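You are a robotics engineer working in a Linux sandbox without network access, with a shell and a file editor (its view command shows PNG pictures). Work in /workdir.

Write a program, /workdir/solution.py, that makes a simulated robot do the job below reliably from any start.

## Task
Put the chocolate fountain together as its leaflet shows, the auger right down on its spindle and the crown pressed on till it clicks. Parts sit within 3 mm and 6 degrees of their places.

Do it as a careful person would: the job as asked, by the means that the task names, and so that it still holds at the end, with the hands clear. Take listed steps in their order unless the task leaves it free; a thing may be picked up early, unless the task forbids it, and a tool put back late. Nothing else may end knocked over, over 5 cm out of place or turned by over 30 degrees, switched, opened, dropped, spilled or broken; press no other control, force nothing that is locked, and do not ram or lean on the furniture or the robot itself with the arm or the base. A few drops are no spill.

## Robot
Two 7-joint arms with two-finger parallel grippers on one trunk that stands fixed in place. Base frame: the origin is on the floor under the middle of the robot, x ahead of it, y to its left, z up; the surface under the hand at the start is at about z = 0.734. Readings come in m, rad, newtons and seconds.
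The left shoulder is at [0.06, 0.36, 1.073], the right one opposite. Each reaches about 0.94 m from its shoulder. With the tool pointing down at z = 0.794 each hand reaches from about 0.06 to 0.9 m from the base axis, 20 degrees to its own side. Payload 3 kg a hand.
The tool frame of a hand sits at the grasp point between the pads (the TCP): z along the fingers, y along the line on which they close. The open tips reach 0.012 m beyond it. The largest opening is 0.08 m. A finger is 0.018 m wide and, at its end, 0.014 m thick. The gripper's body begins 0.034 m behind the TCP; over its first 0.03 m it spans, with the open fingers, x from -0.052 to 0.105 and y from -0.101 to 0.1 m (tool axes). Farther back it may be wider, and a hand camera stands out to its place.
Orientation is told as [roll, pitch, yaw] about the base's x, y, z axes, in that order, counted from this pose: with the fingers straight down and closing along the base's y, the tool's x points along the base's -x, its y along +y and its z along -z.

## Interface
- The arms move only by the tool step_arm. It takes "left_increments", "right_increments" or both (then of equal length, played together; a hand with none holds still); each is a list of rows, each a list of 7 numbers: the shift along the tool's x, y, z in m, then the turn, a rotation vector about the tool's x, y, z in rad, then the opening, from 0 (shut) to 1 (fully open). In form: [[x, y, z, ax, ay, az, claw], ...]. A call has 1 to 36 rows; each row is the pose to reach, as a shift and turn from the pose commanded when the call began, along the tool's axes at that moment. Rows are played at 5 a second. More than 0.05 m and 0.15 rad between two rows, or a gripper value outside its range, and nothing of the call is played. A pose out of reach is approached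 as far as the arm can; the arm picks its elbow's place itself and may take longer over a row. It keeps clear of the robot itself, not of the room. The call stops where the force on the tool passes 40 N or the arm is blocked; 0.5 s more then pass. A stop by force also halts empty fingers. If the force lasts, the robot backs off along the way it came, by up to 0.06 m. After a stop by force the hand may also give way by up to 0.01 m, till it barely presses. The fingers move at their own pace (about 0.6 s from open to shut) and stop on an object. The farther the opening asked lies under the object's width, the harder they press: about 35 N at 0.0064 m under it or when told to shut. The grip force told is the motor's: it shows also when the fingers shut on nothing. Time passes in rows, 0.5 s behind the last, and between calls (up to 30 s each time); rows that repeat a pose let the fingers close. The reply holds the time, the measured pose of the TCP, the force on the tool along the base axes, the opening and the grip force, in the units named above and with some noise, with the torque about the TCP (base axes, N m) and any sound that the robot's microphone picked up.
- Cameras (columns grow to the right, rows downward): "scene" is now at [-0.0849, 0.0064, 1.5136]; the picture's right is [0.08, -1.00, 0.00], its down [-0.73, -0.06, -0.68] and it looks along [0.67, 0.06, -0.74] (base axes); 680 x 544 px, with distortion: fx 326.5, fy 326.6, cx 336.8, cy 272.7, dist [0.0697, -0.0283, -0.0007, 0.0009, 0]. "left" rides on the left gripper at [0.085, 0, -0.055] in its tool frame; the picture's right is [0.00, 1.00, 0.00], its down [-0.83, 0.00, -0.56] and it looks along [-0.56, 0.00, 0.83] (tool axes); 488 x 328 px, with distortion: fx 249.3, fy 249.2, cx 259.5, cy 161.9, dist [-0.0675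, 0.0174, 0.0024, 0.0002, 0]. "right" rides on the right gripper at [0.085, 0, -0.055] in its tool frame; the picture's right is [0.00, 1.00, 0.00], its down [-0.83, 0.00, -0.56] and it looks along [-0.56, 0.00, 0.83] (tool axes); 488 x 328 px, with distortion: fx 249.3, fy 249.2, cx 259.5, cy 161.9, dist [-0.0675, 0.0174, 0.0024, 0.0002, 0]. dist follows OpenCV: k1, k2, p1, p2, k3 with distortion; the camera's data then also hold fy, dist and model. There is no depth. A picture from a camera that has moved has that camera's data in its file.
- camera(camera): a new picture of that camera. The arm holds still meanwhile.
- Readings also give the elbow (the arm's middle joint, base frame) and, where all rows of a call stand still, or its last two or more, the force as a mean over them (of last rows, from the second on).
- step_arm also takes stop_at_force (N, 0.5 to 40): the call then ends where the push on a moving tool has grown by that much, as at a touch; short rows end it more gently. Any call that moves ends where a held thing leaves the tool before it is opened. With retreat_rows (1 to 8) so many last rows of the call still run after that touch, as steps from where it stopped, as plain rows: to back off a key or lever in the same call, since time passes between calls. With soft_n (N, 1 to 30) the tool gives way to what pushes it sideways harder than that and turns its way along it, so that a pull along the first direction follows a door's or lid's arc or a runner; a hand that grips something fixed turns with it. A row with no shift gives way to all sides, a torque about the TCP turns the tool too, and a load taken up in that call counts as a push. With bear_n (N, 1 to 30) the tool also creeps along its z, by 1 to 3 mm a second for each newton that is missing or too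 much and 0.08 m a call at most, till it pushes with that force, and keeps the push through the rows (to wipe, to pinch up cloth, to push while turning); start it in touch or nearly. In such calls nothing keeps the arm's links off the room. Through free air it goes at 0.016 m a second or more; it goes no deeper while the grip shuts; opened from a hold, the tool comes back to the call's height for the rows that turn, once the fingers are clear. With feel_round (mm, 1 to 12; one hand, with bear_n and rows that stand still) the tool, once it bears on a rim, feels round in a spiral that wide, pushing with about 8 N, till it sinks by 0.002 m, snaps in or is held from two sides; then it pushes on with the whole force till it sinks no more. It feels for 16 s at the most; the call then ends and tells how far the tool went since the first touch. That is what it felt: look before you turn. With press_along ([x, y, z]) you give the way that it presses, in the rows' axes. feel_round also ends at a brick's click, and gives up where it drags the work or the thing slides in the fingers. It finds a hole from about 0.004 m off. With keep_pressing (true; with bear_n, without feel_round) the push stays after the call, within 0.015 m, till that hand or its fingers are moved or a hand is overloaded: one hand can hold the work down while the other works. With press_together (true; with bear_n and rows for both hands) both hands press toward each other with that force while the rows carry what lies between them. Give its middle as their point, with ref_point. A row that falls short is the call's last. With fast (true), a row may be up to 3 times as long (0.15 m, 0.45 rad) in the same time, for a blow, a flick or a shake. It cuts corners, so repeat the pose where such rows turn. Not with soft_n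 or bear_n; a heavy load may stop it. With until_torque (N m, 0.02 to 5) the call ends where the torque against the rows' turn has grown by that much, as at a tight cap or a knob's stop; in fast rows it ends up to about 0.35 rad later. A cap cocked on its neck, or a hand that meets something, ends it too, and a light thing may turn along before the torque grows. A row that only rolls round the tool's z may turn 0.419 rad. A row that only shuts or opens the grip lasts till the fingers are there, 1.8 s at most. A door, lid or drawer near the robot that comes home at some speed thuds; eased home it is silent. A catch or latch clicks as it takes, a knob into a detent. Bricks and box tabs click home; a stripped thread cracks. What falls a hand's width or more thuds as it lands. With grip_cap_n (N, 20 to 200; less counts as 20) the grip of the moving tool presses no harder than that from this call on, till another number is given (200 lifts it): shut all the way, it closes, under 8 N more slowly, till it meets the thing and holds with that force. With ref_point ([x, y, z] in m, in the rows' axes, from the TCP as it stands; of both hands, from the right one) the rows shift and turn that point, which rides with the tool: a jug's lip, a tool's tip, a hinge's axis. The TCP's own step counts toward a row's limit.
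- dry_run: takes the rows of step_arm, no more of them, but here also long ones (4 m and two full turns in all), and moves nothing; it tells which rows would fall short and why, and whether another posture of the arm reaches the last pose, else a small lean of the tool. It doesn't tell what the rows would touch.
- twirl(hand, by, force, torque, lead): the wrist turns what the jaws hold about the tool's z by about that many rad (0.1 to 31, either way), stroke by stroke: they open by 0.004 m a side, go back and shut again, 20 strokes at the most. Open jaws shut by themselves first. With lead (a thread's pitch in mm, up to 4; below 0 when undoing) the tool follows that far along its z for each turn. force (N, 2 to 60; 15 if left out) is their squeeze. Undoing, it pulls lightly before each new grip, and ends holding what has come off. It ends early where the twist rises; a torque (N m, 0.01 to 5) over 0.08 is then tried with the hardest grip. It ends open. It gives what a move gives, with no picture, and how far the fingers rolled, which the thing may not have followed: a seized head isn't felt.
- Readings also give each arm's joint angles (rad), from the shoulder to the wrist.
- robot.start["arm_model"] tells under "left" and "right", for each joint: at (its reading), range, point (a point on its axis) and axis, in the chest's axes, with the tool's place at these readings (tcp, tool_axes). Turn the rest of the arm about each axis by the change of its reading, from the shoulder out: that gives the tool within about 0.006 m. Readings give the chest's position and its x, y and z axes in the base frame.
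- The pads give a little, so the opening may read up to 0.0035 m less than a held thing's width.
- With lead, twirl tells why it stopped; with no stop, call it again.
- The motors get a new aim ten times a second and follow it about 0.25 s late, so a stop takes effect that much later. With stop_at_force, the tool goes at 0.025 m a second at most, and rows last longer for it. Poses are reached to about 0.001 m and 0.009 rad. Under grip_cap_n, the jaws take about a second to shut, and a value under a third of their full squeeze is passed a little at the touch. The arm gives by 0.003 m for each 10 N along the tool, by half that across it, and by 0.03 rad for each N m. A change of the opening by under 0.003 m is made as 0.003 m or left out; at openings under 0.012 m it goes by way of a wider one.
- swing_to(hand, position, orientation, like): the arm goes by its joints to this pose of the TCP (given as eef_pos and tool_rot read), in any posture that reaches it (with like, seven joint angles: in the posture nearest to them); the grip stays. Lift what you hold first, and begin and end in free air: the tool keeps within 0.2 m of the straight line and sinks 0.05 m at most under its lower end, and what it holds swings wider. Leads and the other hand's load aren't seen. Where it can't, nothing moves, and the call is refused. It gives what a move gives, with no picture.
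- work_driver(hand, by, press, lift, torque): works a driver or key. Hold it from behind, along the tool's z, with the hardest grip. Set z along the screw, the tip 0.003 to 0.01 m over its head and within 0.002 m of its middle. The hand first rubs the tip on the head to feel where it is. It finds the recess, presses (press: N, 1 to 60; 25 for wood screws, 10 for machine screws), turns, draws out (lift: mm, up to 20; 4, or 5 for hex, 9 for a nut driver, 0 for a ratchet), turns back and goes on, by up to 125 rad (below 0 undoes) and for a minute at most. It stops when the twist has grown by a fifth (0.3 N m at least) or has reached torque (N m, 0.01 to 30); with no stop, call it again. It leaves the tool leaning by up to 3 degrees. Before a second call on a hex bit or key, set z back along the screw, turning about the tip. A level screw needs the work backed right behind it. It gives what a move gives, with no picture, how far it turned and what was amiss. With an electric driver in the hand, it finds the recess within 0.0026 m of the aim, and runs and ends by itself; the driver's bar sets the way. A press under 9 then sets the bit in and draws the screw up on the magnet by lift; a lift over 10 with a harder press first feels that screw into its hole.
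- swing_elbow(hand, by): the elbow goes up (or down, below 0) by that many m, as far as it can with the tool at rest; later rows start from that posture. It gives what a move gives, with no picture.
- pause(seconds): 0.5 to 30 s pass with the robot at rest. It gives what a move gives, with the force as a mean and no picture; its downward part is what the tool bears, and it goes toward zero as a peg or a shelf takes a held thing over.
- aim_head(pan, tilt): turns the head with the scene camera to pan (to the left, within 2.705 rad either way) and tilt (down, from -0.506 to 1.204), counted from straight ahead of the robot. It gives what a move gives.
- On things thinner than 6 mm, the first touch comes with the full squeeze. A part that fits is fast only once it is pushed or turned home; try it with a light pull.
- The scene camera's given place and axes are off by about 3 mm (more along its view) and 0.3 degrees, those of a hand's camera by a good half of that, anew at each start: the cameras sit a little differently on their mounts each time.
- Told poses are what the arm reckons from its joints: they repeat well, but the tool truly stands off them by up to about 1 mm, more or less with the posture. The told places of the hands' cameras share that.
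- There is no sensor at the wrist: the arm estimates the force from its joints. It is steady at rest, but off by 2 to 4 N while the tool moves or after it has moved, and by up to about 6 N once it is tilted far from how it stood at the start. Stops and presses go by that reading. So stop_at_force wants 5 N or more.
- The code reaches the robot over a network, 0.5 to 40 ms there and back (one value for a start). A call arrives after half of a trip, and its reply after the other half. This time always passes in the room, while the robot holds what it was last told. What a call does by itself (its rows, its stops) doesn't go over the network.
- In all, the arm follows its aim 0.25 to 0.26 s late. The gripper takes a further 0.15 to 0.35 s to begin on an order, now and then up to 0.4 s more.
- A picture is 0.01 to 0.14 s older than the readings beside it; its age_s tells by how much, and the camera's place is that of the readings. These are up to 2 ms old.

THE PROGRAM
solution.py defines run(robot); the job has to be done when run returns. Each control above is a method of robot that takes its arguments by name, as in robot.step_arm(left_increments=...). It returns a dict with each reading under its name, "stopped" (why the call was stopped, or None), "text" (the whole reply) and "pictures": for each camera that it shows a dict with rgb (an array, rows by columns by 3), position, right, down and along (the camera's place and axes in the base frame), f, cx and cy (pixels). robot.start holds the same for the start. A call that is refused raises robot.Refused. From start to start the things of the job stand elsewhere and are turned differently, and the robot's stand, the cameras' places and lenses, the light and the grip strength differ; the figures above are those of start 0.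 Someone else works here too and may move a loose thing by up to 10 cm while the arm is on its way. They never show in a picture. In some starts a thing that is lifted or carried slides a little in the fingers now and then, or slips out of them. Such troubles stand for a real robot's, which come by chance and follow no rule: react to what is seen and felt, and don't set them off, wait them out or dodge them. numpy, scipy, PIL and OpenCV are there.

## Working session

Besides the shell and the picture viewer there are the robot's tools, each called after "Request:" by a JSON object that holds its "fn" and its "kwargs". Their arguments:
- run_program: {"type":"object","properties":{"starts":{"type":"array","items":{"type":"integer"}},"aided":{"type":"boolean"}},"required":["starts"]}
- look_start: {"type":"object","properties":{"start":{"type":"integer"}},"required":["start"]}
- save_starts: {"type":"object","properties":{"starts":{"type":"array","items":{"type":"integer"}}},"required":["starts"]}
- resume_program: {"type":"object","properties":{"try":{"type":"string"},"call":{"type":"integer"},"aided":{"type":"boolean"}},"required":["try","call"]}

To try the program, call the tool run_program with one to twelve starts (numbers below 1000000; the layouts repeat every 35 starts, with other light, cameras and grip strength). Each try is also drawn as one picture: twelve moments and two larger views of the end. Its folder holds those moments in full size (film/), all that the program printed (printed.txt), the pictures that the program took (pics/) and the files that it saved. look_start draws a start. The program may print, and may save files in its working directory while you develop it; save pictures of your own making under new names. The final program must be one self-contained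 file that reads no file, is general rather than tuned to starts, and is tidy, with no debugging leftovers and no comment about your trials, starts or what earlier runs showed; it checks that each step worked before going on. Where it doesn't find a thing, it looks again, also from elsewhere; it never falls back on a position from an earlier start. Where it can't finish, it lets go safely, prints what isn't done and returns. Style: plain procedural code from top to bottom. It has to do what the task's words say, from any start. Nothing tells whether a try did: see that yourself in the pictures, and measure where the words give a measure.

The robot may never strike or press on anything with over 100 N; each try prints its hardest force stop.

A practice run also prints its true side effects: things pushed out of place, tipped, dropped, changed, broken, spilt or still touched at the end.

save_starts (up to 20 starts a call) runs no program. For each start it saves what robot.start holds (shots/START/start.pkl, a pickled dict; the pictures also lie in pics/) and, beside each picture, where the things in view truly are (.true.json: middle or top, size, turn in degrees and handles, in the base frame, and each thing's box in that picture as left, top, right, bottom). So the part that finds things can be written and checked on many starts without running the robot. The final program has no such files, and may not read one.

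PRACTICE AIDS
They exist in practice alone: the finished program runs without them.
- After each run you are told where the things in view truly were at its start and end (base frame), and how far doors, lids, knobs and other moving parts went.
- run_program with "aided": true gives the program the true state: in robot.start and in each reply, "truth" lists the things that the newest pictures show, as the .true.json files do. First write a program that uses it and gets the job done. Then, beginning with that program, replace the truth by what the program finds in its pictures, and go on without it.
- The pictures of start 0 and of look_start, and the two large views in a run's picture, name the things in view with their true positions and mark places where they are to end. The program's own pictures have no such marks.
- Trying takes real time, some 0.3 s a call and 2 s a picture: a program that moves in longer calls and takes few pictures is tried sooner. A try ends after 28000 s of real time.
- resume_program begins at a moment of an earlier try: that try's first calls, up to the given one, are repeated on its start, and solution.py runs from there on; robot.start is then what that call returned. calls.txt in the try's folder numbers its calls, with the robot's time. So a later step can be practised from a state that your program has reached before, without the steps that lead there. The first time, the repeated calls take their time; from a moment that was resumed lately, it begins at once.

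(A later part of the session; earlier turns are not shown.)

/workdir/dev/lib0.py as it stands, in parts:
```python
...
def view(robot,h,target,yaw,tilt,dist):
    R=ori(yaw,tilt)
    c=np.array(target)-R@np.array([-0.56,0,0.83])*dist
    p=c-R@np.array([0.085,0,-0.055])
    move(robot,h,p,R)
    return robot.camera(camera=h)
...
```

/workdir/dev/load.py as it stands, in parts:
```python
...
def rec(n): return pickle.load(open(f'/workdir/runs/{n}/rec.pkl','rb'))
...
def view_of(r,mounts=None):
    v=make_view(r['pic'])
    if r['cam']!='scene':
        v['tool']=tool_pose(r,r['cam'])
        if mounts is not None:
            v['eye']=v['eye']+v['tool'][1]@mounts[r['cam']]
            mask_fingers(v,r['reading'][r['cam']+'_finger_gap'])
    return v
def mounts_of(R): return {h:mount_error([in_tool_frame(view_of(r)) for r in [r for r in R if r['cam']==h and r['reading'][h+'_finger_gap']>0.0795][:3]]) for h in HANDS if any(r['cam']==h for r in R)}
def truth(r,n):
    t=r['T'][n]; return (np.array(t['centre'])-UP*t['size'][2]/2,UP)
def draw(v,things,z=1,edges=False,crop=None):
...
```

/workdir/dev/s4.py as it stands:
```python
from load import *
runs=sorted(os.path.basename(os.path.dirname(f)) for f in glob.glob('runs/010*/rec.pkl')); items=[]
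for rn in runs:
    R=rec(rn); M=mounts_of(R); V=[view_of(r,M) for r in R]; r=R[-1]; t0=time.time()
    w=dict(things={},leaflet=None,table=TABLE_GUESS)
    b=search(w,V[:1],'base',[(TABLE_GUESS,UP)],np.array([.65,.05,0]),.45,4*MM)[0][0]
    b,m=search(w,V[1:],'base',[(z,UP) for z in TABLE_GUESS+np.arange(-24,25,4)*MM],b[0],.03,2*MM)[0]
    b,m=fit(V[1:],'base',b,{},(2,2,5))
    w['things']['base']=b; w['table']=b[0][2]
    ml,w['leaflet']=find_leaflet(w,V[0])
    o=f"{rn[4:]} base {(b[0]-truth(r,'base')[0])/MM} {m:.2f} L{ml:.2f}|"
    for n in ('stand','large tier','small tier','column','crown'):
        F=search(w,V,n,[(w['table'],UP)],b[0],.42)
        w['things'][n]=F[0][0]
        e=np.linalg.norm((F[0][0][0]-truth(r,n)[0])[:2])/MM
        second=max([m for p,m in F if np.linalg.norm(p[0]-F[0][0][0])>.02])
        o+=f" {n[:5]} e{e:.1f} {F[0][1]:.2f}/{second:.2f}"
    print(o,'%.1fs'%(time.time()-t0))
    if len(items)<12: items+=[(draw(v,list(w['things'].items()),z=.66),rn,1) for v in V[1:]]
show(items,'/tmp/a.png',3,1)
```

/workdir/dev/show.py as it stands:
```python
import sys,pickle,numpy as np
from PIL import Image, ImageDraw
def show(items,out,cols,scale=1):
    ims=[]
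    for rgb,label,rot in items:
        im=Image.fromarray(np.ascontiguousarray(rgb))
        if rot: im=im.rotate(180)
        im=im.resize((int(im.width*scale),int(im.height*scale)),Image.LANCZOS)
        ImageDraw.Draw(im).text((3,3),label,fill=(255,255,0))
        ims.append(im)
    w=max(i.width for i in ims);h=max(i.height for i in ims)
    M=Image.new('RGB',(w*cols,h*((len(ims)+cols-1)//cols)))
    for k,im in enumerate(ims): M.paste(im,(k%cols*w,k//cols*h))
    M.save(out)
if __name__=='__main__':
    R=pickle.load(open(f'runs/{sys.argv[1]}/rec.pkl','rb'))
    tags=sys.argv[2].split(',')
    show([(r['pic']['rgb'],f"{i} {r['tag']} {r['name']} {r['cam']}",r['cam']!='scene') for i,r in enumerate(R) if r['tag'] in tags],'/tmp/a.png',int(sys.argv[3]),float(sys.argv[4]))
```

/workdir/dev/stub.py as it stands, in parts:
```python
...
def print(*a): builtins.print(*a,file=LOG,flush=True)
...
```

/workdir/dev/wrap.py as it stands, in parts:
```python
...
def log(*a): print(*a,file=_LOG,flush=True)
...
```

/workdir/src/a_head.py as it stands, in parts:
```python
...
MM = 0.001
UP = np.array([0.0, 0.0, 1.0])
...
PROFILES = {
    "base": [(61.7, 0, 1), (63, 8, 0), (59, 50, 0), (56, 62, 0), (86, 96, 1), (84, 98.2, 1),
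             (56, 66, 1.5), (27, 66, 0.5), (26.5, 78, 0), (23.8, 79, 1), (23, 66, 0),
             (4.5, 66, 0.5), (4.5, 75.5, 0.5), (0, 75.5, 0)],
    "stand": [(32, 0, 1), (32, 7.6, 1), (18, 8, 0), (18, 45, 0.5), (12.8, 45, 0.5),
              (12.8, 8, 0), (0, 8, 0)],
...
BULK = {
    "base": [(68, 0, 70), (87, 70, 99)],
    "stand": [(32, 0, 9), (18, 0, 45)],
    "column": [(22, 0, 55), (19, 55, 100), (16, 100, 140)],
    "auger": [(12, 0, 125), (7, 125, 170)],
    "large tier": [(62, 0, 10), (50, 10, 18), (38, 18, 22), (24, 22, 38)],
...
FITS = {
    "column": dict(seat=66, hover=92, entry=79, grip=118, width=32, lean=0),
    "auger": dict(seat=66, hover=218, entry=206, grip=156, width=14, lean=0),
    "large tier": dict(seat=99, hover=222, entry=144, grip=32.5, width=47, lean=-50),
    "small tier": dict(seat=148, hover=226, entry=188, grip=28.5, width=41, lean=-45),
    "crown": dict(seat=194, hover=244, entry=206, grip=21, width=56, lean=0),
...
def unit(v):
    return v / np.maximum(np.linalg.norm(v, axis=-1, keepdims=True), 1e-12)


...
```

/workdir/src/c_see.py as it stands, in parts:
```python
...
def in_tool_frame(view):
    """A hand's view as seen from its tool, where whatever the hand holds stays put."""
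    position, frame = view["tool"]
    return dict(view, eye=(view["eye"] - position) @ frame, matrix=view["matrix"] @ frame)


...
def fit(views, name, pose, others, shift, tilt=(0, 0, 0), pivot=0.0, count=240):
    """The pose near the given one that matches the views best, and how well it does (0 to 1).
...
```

View /tmp/a.png

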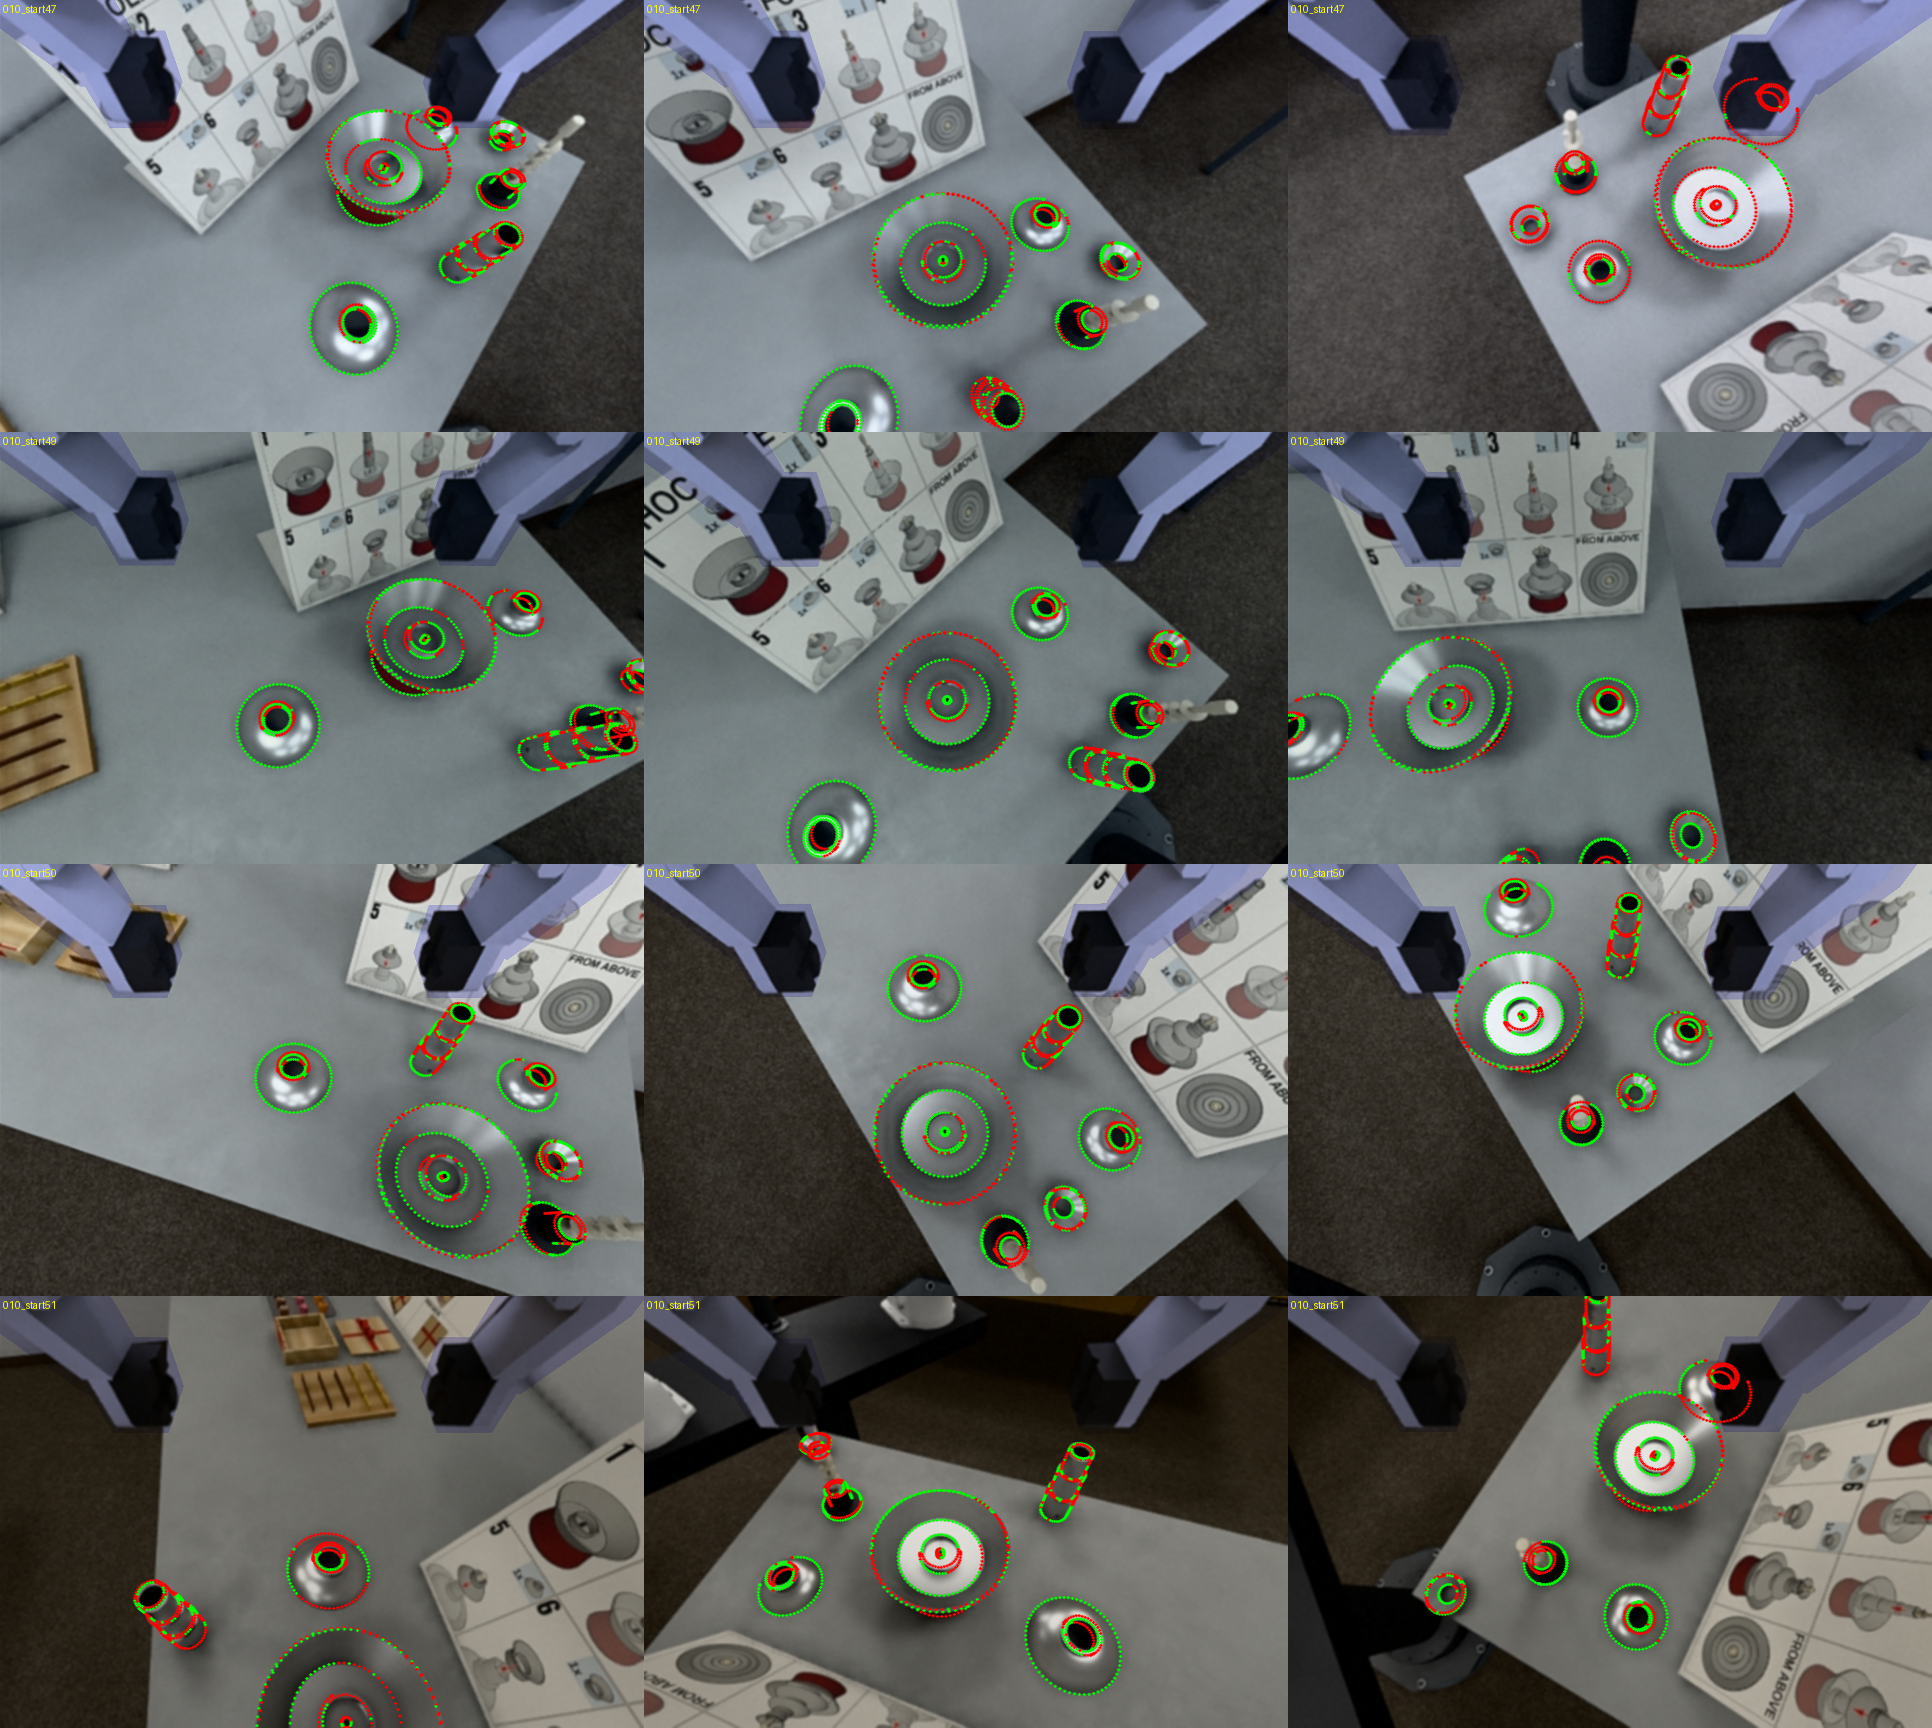

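```bash
cd /workdir && cat >> src/d_look.py <<'EOF'


def anchored(w, view):
    """The view, shifted so that it has the base where the other views have it."""
    base = w["things"]["base"]
    seen, match = fit([view], "base", base, w["things"], (8, 8, 0))
    return dict(view, eye=view["eye"] + (base[0] - seen[0]) * (match > 0.25))
EOF
sed -i "s/    ml,w\['leaflet'\]=find_leaflet/    V=[anchored(w,v) for v in V]; ml,w['leaflet']=find_leaflet/; s/for n in ('stand','large tier','small tier','column','crown')/for n in ('large tier','small tier','column','stand','crown')/" dev/s4.py && python3 dev/s4.py
cat > dev/h1.py <<'EOF'
from load import *
runs=sorted(os.path.basename(os.path.dirname(f)) for f in glob.glob('runs/00[89]*/rec.pkl')); D={}; rng=np.random.default_rng(1)
def add(k,rn,n,pose,m,r):
    t=r['T'][n]; c=pose[0]+pose[1]*BULK[n][-1][2]*MM/2-(.0005*UP if n=='base' else 0)
    D.setdefault(k,[]).append((rn,[*((c-t['centre'])/MM),np.degrees(np.arccos(min(1,pose[1][2])))-t['tilt'],m]))
for rn in runs:
    R=rec(rn); M=mounts_of(R); held=None
    for r in R:
        n=r['name']; tag=r['tag']
        if tag not in('near','at','grip','over','hover','down','check') or n not in r['fresh']: continue
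        v=view_of(r,M); th={k:truth(r,k) for k in PROFILES if k in r['T']}; p,F=v['tool']; g=FITS[n]['grip']*MM
        if tag in('near','at','check'):
            e=rng.uniform(-1,1,3)*(3 if tag=='near' else 1.5)*MM
            pose,m=fit([v],n,(th[n][0]+e,UP),th,(5,5,4) if tag=='near' else (3,3,3) if tag=='at' else (2,2,12)); add((tag,n),rn,n,pose,m,r)
            if tag=='at': held=((pose[0]-p)@F*[1,0,1],UP@F)
            if tag!='check':
                pose,m=fit([v],n,(th[n][0]+unit(e*[1,1,0])*rng.uniform(.015,.04),UP),th,(5,5,4)); add(('false'+tag,n),rn,n,th[n],m,r)
        elif held:
            held,m=fit([in_tool_frame(v)],n,held,{},(5,1,12),(0,6,0),g,480); pose=(p+F@held[0],F@held[1]); add((tag,n),rn,n,pose,m,r)
            if tag in('over','hover'):
                th[n]=pose; k='base' if n=='column' else 'column'
                pose,m=fit([v],k,(th[k][0]+rng.uniform(-2,2,3)*[MM,MM,0],UP),th,(4,4,0)); add((tag+' tower',n),rn,k,pose,m,r)
for k in sorted(D):
    A=np.array([a for _,a in D[k]]); bad=(np.abs(A[:,:3]).max(1)>2)|(np.abs(A[:,3])>1.5)
    print(k,len(A),'mean',A[~bad].mean(0),'sd',A[~bad].std(0)[:4],'m %.2f..%.2f'%(A[~bad,4].min(),A[:,4].max()))
    for j in np.flatnonzero(bad): print('      ',D[k][j][0],A[j])
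EOF
time python3 dev/h1.py
```

```text
start47 base [-0.92 -1.24 -3.46] 0.40 L0.42| large e2.3 0.52/0.15 small e2.2 0.45/0.16 colum e2.3 0.35/0.14 stand e2.5 0.50/0.21 crown e1.9 0.39/0.10 5.8s
start49 base [-0.92  0.04  0.98] 0.50 L0.29| large e0.3 0.51/0.14 small e1.2 0.44/0.15 colum e1.0 0.42/0.12 stand e1.0 0.44/0.22 crown e1.3 0.38/0.12 5.6s
start50 base [-0.41 -0.21  0.88] 0.53 L0.41| large e0.7 0.46/0.13 small e0.4 0.40/0.13 colum e0.1 0.42/0.11 stand e0.4 0.43/0.18 crown e0.4 0.38/0.10 6.3s
start51 base [-0.09 -1.67 -2.32] 0.50 L0.45| large e1.1 0.47/0.16 small e3.0 0.50/0.11 colum e0.7 0.39/0.13 stand e1.9 0.47/0.16 crown e3.3 0.29/0.20 5.9s
start52 base [-0.76  0.46 -0.13] 0.51 L0.48| large e0.6 0.40/0.13 small e1.1 0.39/0.10 colum e0.5 0.40/0.11 stand e0.9 0.43/0.13 crown e0.5 0.35/0.10 5.7s
start53 base [-0.5   0.27  0.16] 0.49 L0.46| large e0.4 0.50/0.14 small e0.5 0.44/0.12 colum e0.2 0.44/0.12 stand e0.7 0.46/0.16 crown e0.7 0.41/0.09 5.7s
start54 base [-1.52 -0.45 -2.65] 0.51 L0.41| large e1.6 0.51/0.15 small e2.5 0.47/0.12 colum e2.3 0.40/0.13 stand e2.5 0.48/0.19 crown e2.8 0.36/0.12 5.8s
start55 base [-1.34 -1.14  0.53] 0.52 L0.44| large e0.8 0.50/0.18 small e1.6 0.45/0.15 colum e0.8 0.43/0.14 stand e1.1 0.49/0.24 crown e2.0 0.36/0.16 5.7s
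start56 base [-0.85  0.12  0.14] 0.51 L0.44| large e1.3 0.52/0.14 small e0.3 0.46/0.15 colum e1.2 0.39/0.14 stand e0.5 0.48/0.23 crown e0.4 0.40/0.14 5.5s
start57 base [ 0.2  -0.14 -0.9 ] 0.55 L0.35| large e1.1 0.51/0.13 small e1.0 0.41/0.16 colum e0.5 0.41/0.14 stand e0.2 0.46/0.23 crown e1.0 0.34/0.11 5.6s
start58 base [0.84 0.98 1.63] 0.45 L0.51| large e1.9 0.50/0.17 small e2.0 0.47/0.14 colum e1.0 0.38/0.13 stand e2.3 0.47/0.24 crown e3.0 0.38/0.18 5.5s
start59 base [ 1.1   1.67 -0.18] 0.53 L0.47| large e2.3 0.55/0.18 small e2.8 0.51/0.15 colum e2.0 0.34/0.12 stand e2.3 0.49/0.22 crown e1.9 0.34/0.18 5.7s
('at', 'auger') 16 mean [0.27 0.25 0.1  0.   0.54] sd [0.62 0.82 0.51 0.  ] m 0.40..0.64
       009_start4 [ 2.26 -0.59  1.82  0.    0.52]
       009_start6 [ 2.01 -0.48  1.53  0.    0.48]
('at', 'column') 16 mean [0.24 0.25 0.47 0.   0.52] sd [0.58 0.47 0.65 0.  ] m 0.35..0.59
('at', 'crown') 14 mean [ 0.04 -0.27  0.45  0.    0.53] sd [0.55 0.37 0.34 0.  ] m 0.44..0.66
       009_start9 [-2.62 -0.17  0.42  0.    0.32]
('at', 'large tier') 15 mean [0.13 0.11 0.17 0.   0.66] sd [0.31 0.43 0.64 0.  ] m 0.60..0.77
('at', 'small tier') 14 mean [ 0.08  0.17 -0.06  0.    0.63] sd [0.57 0.32 0.64 0.  ] m 0.47..0.74
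('check', 'auger') 13 mean [-0.12  0.22  0.44  0.    0.52] sd [0.84 1.03 0.41 0.  ] m 0.40..0.64
       008_start1 [-2.37  0.19  1.49  0.    0.62]
       009_start10 [-2.52  1.53  2.76  0.    0.54]
       009_start4 [ 2.18 -0.37  2.62  0.    0.43]
       009_start5 [-1.56 -1.48  2.81  0.    0.64]
('check', 'column') 14 mean [0.38 0.12 0.05 0.   0.59] sd [0.51 0.59 0.87 0.  ] m 0.52..0.65
       008_start3 [ 1.6  -0.35  2.04  0.    0.54]
       009_start11 [  0.82   2.24 -21.92 -82.     0.07]
('check', 'crown') 10 mean [ 0.1  -0.04  0.16  0.    0.5 ] sd [0.43 0.4  0.56 0.  ] m 0.39..0.64
('check', 'large tier') 13 mean [ 0.22 -0.27 -0.25  0.    0.78] sd [0.51 0.49 0.62 0.  ] m 0.69..0.83
('check', 'small tier') 13 mean [ 0.2  -0.   -0.05  0.    0.58] sd [0.34 0.54 0.63 0.  ] m 0.50..0.66
       009_start13 [  -2.22   -0.19   -3.44 -130.      0.19]
       009_start8 [ -1.15  -3.88   3.92 -62.     0.15]/workdir/dev/h1.py:25: RuntimeWarning: Mean of empty slice.
  print(k,len(A),'mean',A[~bad].mean(0),'sd',A[~bad].std(0)[:4],'m %.2f..%.2f'%(A[~bad,4].min(),A[:,4].max()))
numpy/_core/_methods.py:136: RuntimeWarning: invalid value encountered in divide
  ret = um.true_divide(
numpy/_core/_methods.py:222: RuntimeWarning: Degrees of freedom <= 0 for slice
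  ret = _var(a, axis=axis, dtype=dtype, out=out, ddof=ddof,
numpy/_core/_methods.py:180: RuntimeWarning: invalid value encountered in divide
  arrmean = um.true_divide(arrmean, div, out=arrmean,
numpy/_core/_methods.py:211: RuntimeWarning: invalid value encountered in divide
  ret = um.true_divide(
Traceback (most recent call last):
  File "/workdir/dev/h1.py", line 25, in <module>
    print(k,len(A),'mean',A[~bad].mean(0),'sd',A[~bad].std(0)[:4],'m %.2f..%.2f'%(A[~bad,4].min(),A[:,4].max()))
                                                                                  ~~~~~~~~~~~~~^^
ValueError: zero-size array to reduction operation minimum which has no identity

real	0m52.631s
user	1m18.657s
sys	0m1.425s
```

```bash
cd /workdir && python3 - <<'EOF'
s=open('dev/h1.py').read()
s=s.replace("pose,m=fit([v],n,(th[n][0]+e,UP),th,","near=v if tag=='near' else near\n            pose,m=fit([v]+[near]*(tag=='at'),n,(th[n][0]+e,UP),th,")
s=s.replace("'m %.2f..%.2f'%(A[~bad,4].min(),","'m %.2f..%.2f'%(A[~bad,4].min(initial=9),").replace("for j in np.flatnonzero(bad)","for j in np.flatnonzero(bad)[:5]")
s=s.replace("if tag not in(","if n and r['T'][n]['tilt']>20 or (rn[4:] in('start8','start13') and n=='small tier'): continue\n        if tag not in(")
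open('dev/h1.py','w').write(s)
EOF
time OMP_NUM_THREADS=1 python3 -W ignore dev/h1.py | grep -v "^('check"
```

```text
('at', 'auger') 16 mean [0.33 0.07 0.25 0.   0.51] sd [0.72 0.61 0.68 0.  ] m 0.40..0.61
('at', 'column') 16 mean [0.25 0.31 0.46 0.   0.53] sd [0.57 0.46 0.61 0.  ] m 0.44..0.62
('at', 'crown') 14 mean [ 0.06 -0.25  0.54  0.    0.52] sd [0.65 0.5  0.33 0.  ] m 0.30..0.66
       009_start9 [-2.84 -0.17  0.51  0.    0.13]
('at', 'large tier') 15 mean [0.16 0.09 0.18 0.   0.61] sd [0.29 0.43 0.62 0.  ] m 0.56..0.70
('at', 'small tier') 12 mean [-0.01  0.18 -0.11  0.    0.58] sd [0.56 0.35 0.66 0.  ] m 0.19..0.70
       008_start1 [-2.37  0.19  1.49  0.    0.62]
       009_start10 [-2.52  1.53  2.76  0.    0.54]
       009_start4 [ 2.09 -0.32  2.48  0.    0.43]
       009_start5 [-1.55 -1.48  2.8   0.    0.64]
       008_start3 [ 1.6  -0.35  2.04  0.    0.54]
('down', 'auger') 13 mean [nan nan nan nan nan] sd [nan nan nan nan] m 9.00..0.30
       008_start0 [-2.43 -0.55 -0.79  3.47  0.26]
       008_start1 [-2.4  -1.12 -0.02  1.47  0.21]
       008_start3 [-1.01 -5.55  0.27  4.82  0.15]
       009_start10 [-2.33  3.23 -0.77  4.16  0.22]
       009_start12 [-2.78 -2.17 -2.08  3.87  0.17]
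('down', 'column') 13 mean [0.45 0.01 0.45 0.32 0.51] sd [0.68 0.62 0.87 0.19] m 0.45..0.54
('down', 'crown') 10 mean [-0.78  0.52  1.53  1.13  0.44] sd [1.15 1.31 0.2  0.27] m 0.39..0.49
       008_start1 [2.23 0.65 0.89 0.59 0.43]
       009_start3 [-0.27 -3.09  2.18 -0.12  0.29]
       009_start4 [-2.07 -2.47  1.37 -2.96  0.28]
       009_start5 [-1.78 -1.7   3.29  1.55  0.43]
       009_start6 [-1.18 -2.07  1.21  1.26  0.37]
('down', 'large tier') 13 mean [-0.01 -0.12  0.01  0.68  0.31] sd [0.19 0.43 0.54 0.21] m 0.22..0.46
       008_start0 [-11.19  -2.34  -2.79  13.6    0.3 ]
       008_start3 [1.8  2.95 0.46 4.59 0.3 ]
       009_start10 [ 2.73  3.7  -1.11  7.76  0.33]
       009_start12 [-1.77 -1.88  0.16  1.51  0.31]
       009_start3 [ 1.87  3.62 -0.34  4.73  0.29]
('down', 'small tier') 11 mean [ 0.44 -0.09  0.22  0.22  0.35] sd [0.36 0.38 0.64 0.2 ] m 0.32..0.40
       009_start10 [-2.42 -1.48  0.97  4.85  0.31]
       009_start12 [-0.41 -3.22  1.39  5.76  0.34]
('falseat', 'auger') 16 mean [0.   0.   0.   0.   0.13] sd [0. 0. 0. 0.] m 0.01..0.27
('falseat', 'column') 16 mean [0.   0.   0.   0.   0.09] sd [0. 0. 0. 0.] m 0.02..0.22
('falseat', 'crown') 14 mean [0.   0.   0.   0.   0.09] sd [0. 0. 0. 0.] m 0.04..0.15
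('falseat', 'large tier') 15 mean [0.   0.   0.   0.   0.14] sd [0. 0. 0. 0.] m 0.05..0.64
('falseat', 'small tier') 12 mean [0.   0.   0.   0.   0.11] sd [0. 0. 0. 0.] m 0.02..0.21
('falsenear', 'auger') 16 mean [0.   0.   0.   0.   0.12] sd [0. 0. 0. 0.] m 0.03..0.25
('falsenear', 'column') 16 mean [0.  0.  0.  0.  0.1] sd [0. 0. 0. 0.] m 0.04..0.34
('falsenear', 'crown') 14 mean [0.   0.   0.   0.   0.07] sd [0. 0. 0. 0.] m 0.01..0.13
('falsenear', 'large tier') 15 mean [0.   0.   0.   0.   0.14] sd [0. 0. 0. 0.] m 0.04..0.30
('falsenear', 'small tier') 12 mean [0.  0.  0.  0.  0.1] sd [0. 0. 0. 0.] m 0.01..0.21
('grip', 'auger') 16 mean [nan nan nan nan nan] sd [nan nan nan nan] m 9.00..0.45
       008_start0 [ 1.91 -0.35  0.79  2.88  0.37]
       008_start1 [-4.42 -0.14 28.35  3.93  0.44]
       008_start3 [-0.22 -1.79 15.34  2.15  0.33]
       009_start10 [ 1.64 -4.51  0.81  4.65  0.41]
       009_start10 [ 0.38 -2.32  3.    5.62  0.4 ]
('grip', 'column') 16 mean [0.27 0.22 0.39 0.19 0.51] sd [0.48 0.58 0.79 0.11] m 0.36..0.60
('grip', 'crown') 12 mean [-0.22 -0.43  0.91  0.44  0.55] sd [0.97 0.84 0.43 0.21] m 0.45..0.68
       009_start3 [-1.15 -2.45  2.04  0.2   0.45]
('grip', 'large tier') 15 mean [ 0.05  0.26 -0.01  0.23  0.66] sd [0.37 0.5  0.5  0.1 ] m 0.59..0.74
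('grip', 'small tier') 11 mean [ 0.21  0.12 -0.24  0.34  0.64] sd [0.35 0.2  0.59 0.17] m 0.56..0.74
('hover', 'auger') 13 mean [-0.27 -0.33 -0.58  0.72  0.51] sd [0.47 0.86 0.59 0.36] m 0.45..0.60
       009_start10 [-1.31  1.42 -1.15  2.72  0.54]
       009_start12 [-1.2  -1.84 -2.54  2.14  0.38]
       009_start4 [ 1.98 -0.48 -1.23  2.3   0.53]
       009_start5 [-1.44 -1.79 -0.81  3.4   0.56]
       009_start6 [ 3.31 -0.59  0.6   2.39  0.47]
('hover', 'column') 13 mean [0.27 0.11 0.3  0.4  0.53] sd [0.44 0.45 0.7  0.15] m 0.48..0.59
       008_start3 [ 0.9  -0.69  2.15  0.33  0.48]
       009_start3 [1.07 0.25 2.28 0.39 0.49]
('hover', 'crown') 10 mean [-0.01  0.19  1.27  0.41  0.53] sd [1.26 1.27 0.29 0.37] m 0.45..0.62
       009_start10 [-1.47  1.32  2.07  1.19  0.5 ]
       009_start3 [-0.   -2.99  2.16 -0.05  0.42]
       009_start4 [-2.7  -2.58  2.48 -3.08  0.32]
       009_start5 [-1.28 -1.19  2.58  0.4   0.56]
       009_start6 [-1.52 -1.93  2.    1.04  0.51]
('hover', 'large tier') 13 mean [0.14 0.05 0.   0.07 0.6 ] sd [0.34 0.42 0.5  0.3 ] m 0.51..0.73
('hover', 'small tier') 11 mean [ 0.08  0.08 -0.13  0.12  0.58] sd [0.48 0.3  0.61 0.22] m 0.54..0.64
('hover tower', 'auger') 13 mean [0.3  0.13 0.   0.   0.36] sd [0.67 0.86 0.   0.  ] m 0.25..0.44
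('hover tower', 'column') 13 mean [0.26 0.17 0.   0.   0.53] sd [0.68 0.71 0.   0.  ] m 0.37..0.64
('hover tower', 'crown') 10 mean [ 0.17 -0.15  0.    0.    0.61] sd [0.66 0.67 0.   0.  ] m 0.44..0.73
('hover tower', 'large tier') 13 mean [0.42 0.56 0.   0.   0.38] sd [0.95 0.83 0.   0.  ] m 0.34..0.44
       008_start0 [-0.12  3.36  0.    0.    0.31]
       008_start3 [ 2.19 -1.34  0.    0.    0.32]
       009_start12 [-0.04  2.3   0.    0.    0.39]
       009_start5 [ 2.19 -1.2   0.    0.    0.44]
('hover tower', 'small tier') 11 mean [ 1.48 -0.08  0.    0.    0.45] sd [0.05 0.21 0.   0.  ] m 0.44..0.45
       008_start0 [1.58 2.58 0.   0.   0.38]
       008_start1 [-2.51 -0.51  0.    0.    0.36]
       008_start3 [2.19 1.17 0.   0.   0.38]
       009_start10 [0.47 2.26 0.   0.   0.42]
       009_start12 [-2.57  0.07  0.    0.    0.34]
('near', 'auger') 16 mean [-0.38  0.19  1.19  0.    0.56] sd [1.22 1.08 0.64 0.  ] m 0.45..0.62
       008_start0 [-3.25 -0.49  4.15  0.    0.51]
       008_start3 [-0.33 -2.43  3.74  0.    0.47]
       009_start10 [-1.    1.62  2.88  0.    0.59]
       009_start10 [-0.64  1.65  2.42  0.    0.56]
       009_start13 [-0.11  2.35  2.6   0.    0.6 ]
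('near', 'column') 16 mean [0.31 0.35 0.46 0.   0.58] sd [0.56 0.36 0.75 0.  ] m 0.50..0.66
('near', 'crown') 14 mean [ 0.16 -0.21  0.36  0.    0.59] sd [0.64 0.52 0.49 0.  ] m 0.50..0.68
('near', 'large tier') 15 mean [0.25 0.04 0.19 0.   0.6 ] sd [0.3  0.46 0.58 0.  ] m 0.54..0.68
('near', 'small tier') 12 mean [ 0.07  0.18 -0.26  0.    0.63] sd [0.5  0.45 0.49 0.  ] m 0.56..0.71
('over', 'auger') 13 mean [ 0.22 -0.06 -0.24  0.5   0.48] sd [0.35 0.94 0.85 0.36] m 0.40..0.57
       008_start1 [-1.8  -0.84 12.17  2.58  0.54]
       009_start13 [ 0.13  2.59 -0.93  2.37  0.57]
       009_start5 [-0.89 -1.43  2.34  0.48  0.47]
       009_start6 [ 2.18 -0.65  1.96  0.39  0.46]
       009_start9 [0.91 3.11 1.55 0.59 0.53]
('over', 'column') 13 mean [0.27 0.15 0.07 0.39 0.54] sd [0.46 0.64 0.67 0.15] m 0.49..0.61
       008_start3 [ 0.97 -0.66  2.11  0.4   0.51]
       009_start3 [ 0.89 -0.47  2.21  0.32  0.51]
('over', 'crown') 10 mean [0.72 0.08 0.7  0.04 0.5 ] sd [0.66 0.75 0.2  0.13] m 0.48..0.62
       008_start0 [-2.2   1.85  1.67  0.64  0.47]
       009_start10 [-0.96  1.3   2.28  1.13  0.5 ]
       009_start3 [-0.95 -2.8   2.6   0.09  0.44]
       009_start4 [-3.08 -2.54  2.83 -3.35  0.33]
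       009_start5 [-1.22 -2.24  2.7   0.67  0.56]
('over', 'large tier') 13 mean [ 0.06 -0.15  0.08  0.07  0.6 ] sd [0.44 0.26 0.47 0.31] m 0.51..0.72
('over', 'small tier') 11 mean [ 0.26 -0.    0.12  0.12  0.57] sd [0.43 0.34 0.5  0.22] m 0.51..0.61
('over tower', 'auger') 13 mean [ 0.44 -0.04  0.    0.    0.37] sd [0.76 0.93 0.   0.  ] m 0.30..0.42
       009_start7 [-0.02  2.14  0.    0.    0.36]
('over tower', 'column') 13 mean [0.29 0.08 0.   0.   0.52] sd [0.65 0.73 0.   0.  ] m 0.41..0.61
('over tower', 'crown') 10 mean [ 0.26 -0.26  0.    0.    0.61] sd [0.69 0.67 0.   0.  ] m 0.48..0.72
('over tower', 'large tier') 13 mean [0.32 0.89 0.   0.   0.39] sd [1.06 0.81 0.   0.  ] m 0.34..0.43
       009_start10 [2.08 0.36 0.   0.   0.36]
       009_start12 [-0.27  2.05  0.    0.    0.4 ]
       009_start3 [0.15 2.49 0.   0.   0.31]
       009_start5 [ 2.29 -1.06  0.    0.    0.43]
       009_start7 [0.19 2.31 0.   0.   0.38]
('over tower', 'small tier') 11 mean [1.35 0.95 0.   0.   0.43] sd [0.54 0.76 0.   0.  ] m 0.39..0.48
       008_start0 [0.73 3.55 0.   0.   0.35]
       008_start1 [-2.63 -0.51  0.    0.    0.4 ]
       008_start3 [2.04 1.27 0.   0.   0.39]
       009_start12 [-2.5   1.69  0.    0.    0.36]
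       009_start5 [2.48 0.29 0.   0.   0.45]
real	0m53.199s
user	0m56.710s
sys	0m1.709s
```

```bash
cd /workdir && cat > dev/v1.py <<'EOF'
from load import *
items=[]
for rn in ('009_start5','009_start10','009_start12','009_start3'):
  R=rec(rn); M=mounts_of(R)
  for i,r in enumerate(R):
    k=(r['tag'],r['name'])
    ns={('hover','auger'):'auger',('hover','crown'):'crown',('hover','small tier'):'column',('hover','large tier'):'column'}.get(k)
    if ns:
        v=view_of(r,M); th={k:truth(r,k) for k in PROFILES if k in r['T']}
        v['rgb']=255*(np.maximum(v['rgb'],0)/255)**.7
        if ns=='column':
            pose=th[ns]; old=PROFILES[ns]; PROFILES[ns]=[(24,140,.1),(15.3,140,1),(13.2,140,1)]
            items.append((draw(v,[(ns,pose)],crop=480),f"{rn} {r['tag']}",1)); PROFILES[ns]=old
        else:
            p,F=v['tool']; h,m=fit([in_tool_frame(v)],ns,((th[ns][0]-p)@F,UP@F),{},(5,1,12),(0,6,0),FITS[ns]['grip']*MM,480); pose=(p+F@h[0],F@h[1])
            if ns=='auger':
                a=draw(v,[(ns,pose)],crop=480)[:,160:320]; v['edges']=v['tints']; b=draw(v,[(ns,pose)],crop=480,edges=True)[:,160:320]
                c=v['rgb']; v['rgb']=(128+1200*np.log((c[...,:1]+40)/(c[...,2:]+40))).repeat(3,2)
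                items.append((np.hstack([a,b,draw(v,[(ns,th[ns])],crop=480)[:,160:320]]),'',1))
            else: items.append((draw(v,[(ns,pose)],crop=480),f"{rn} {r['tag']}",1))
show(items,'/tmp/a.png',4,1)
EOF
time python3 dev/v1.py
```

```text
real	0m4.643s
user	0m5.294s
sys	0m0.257s
```

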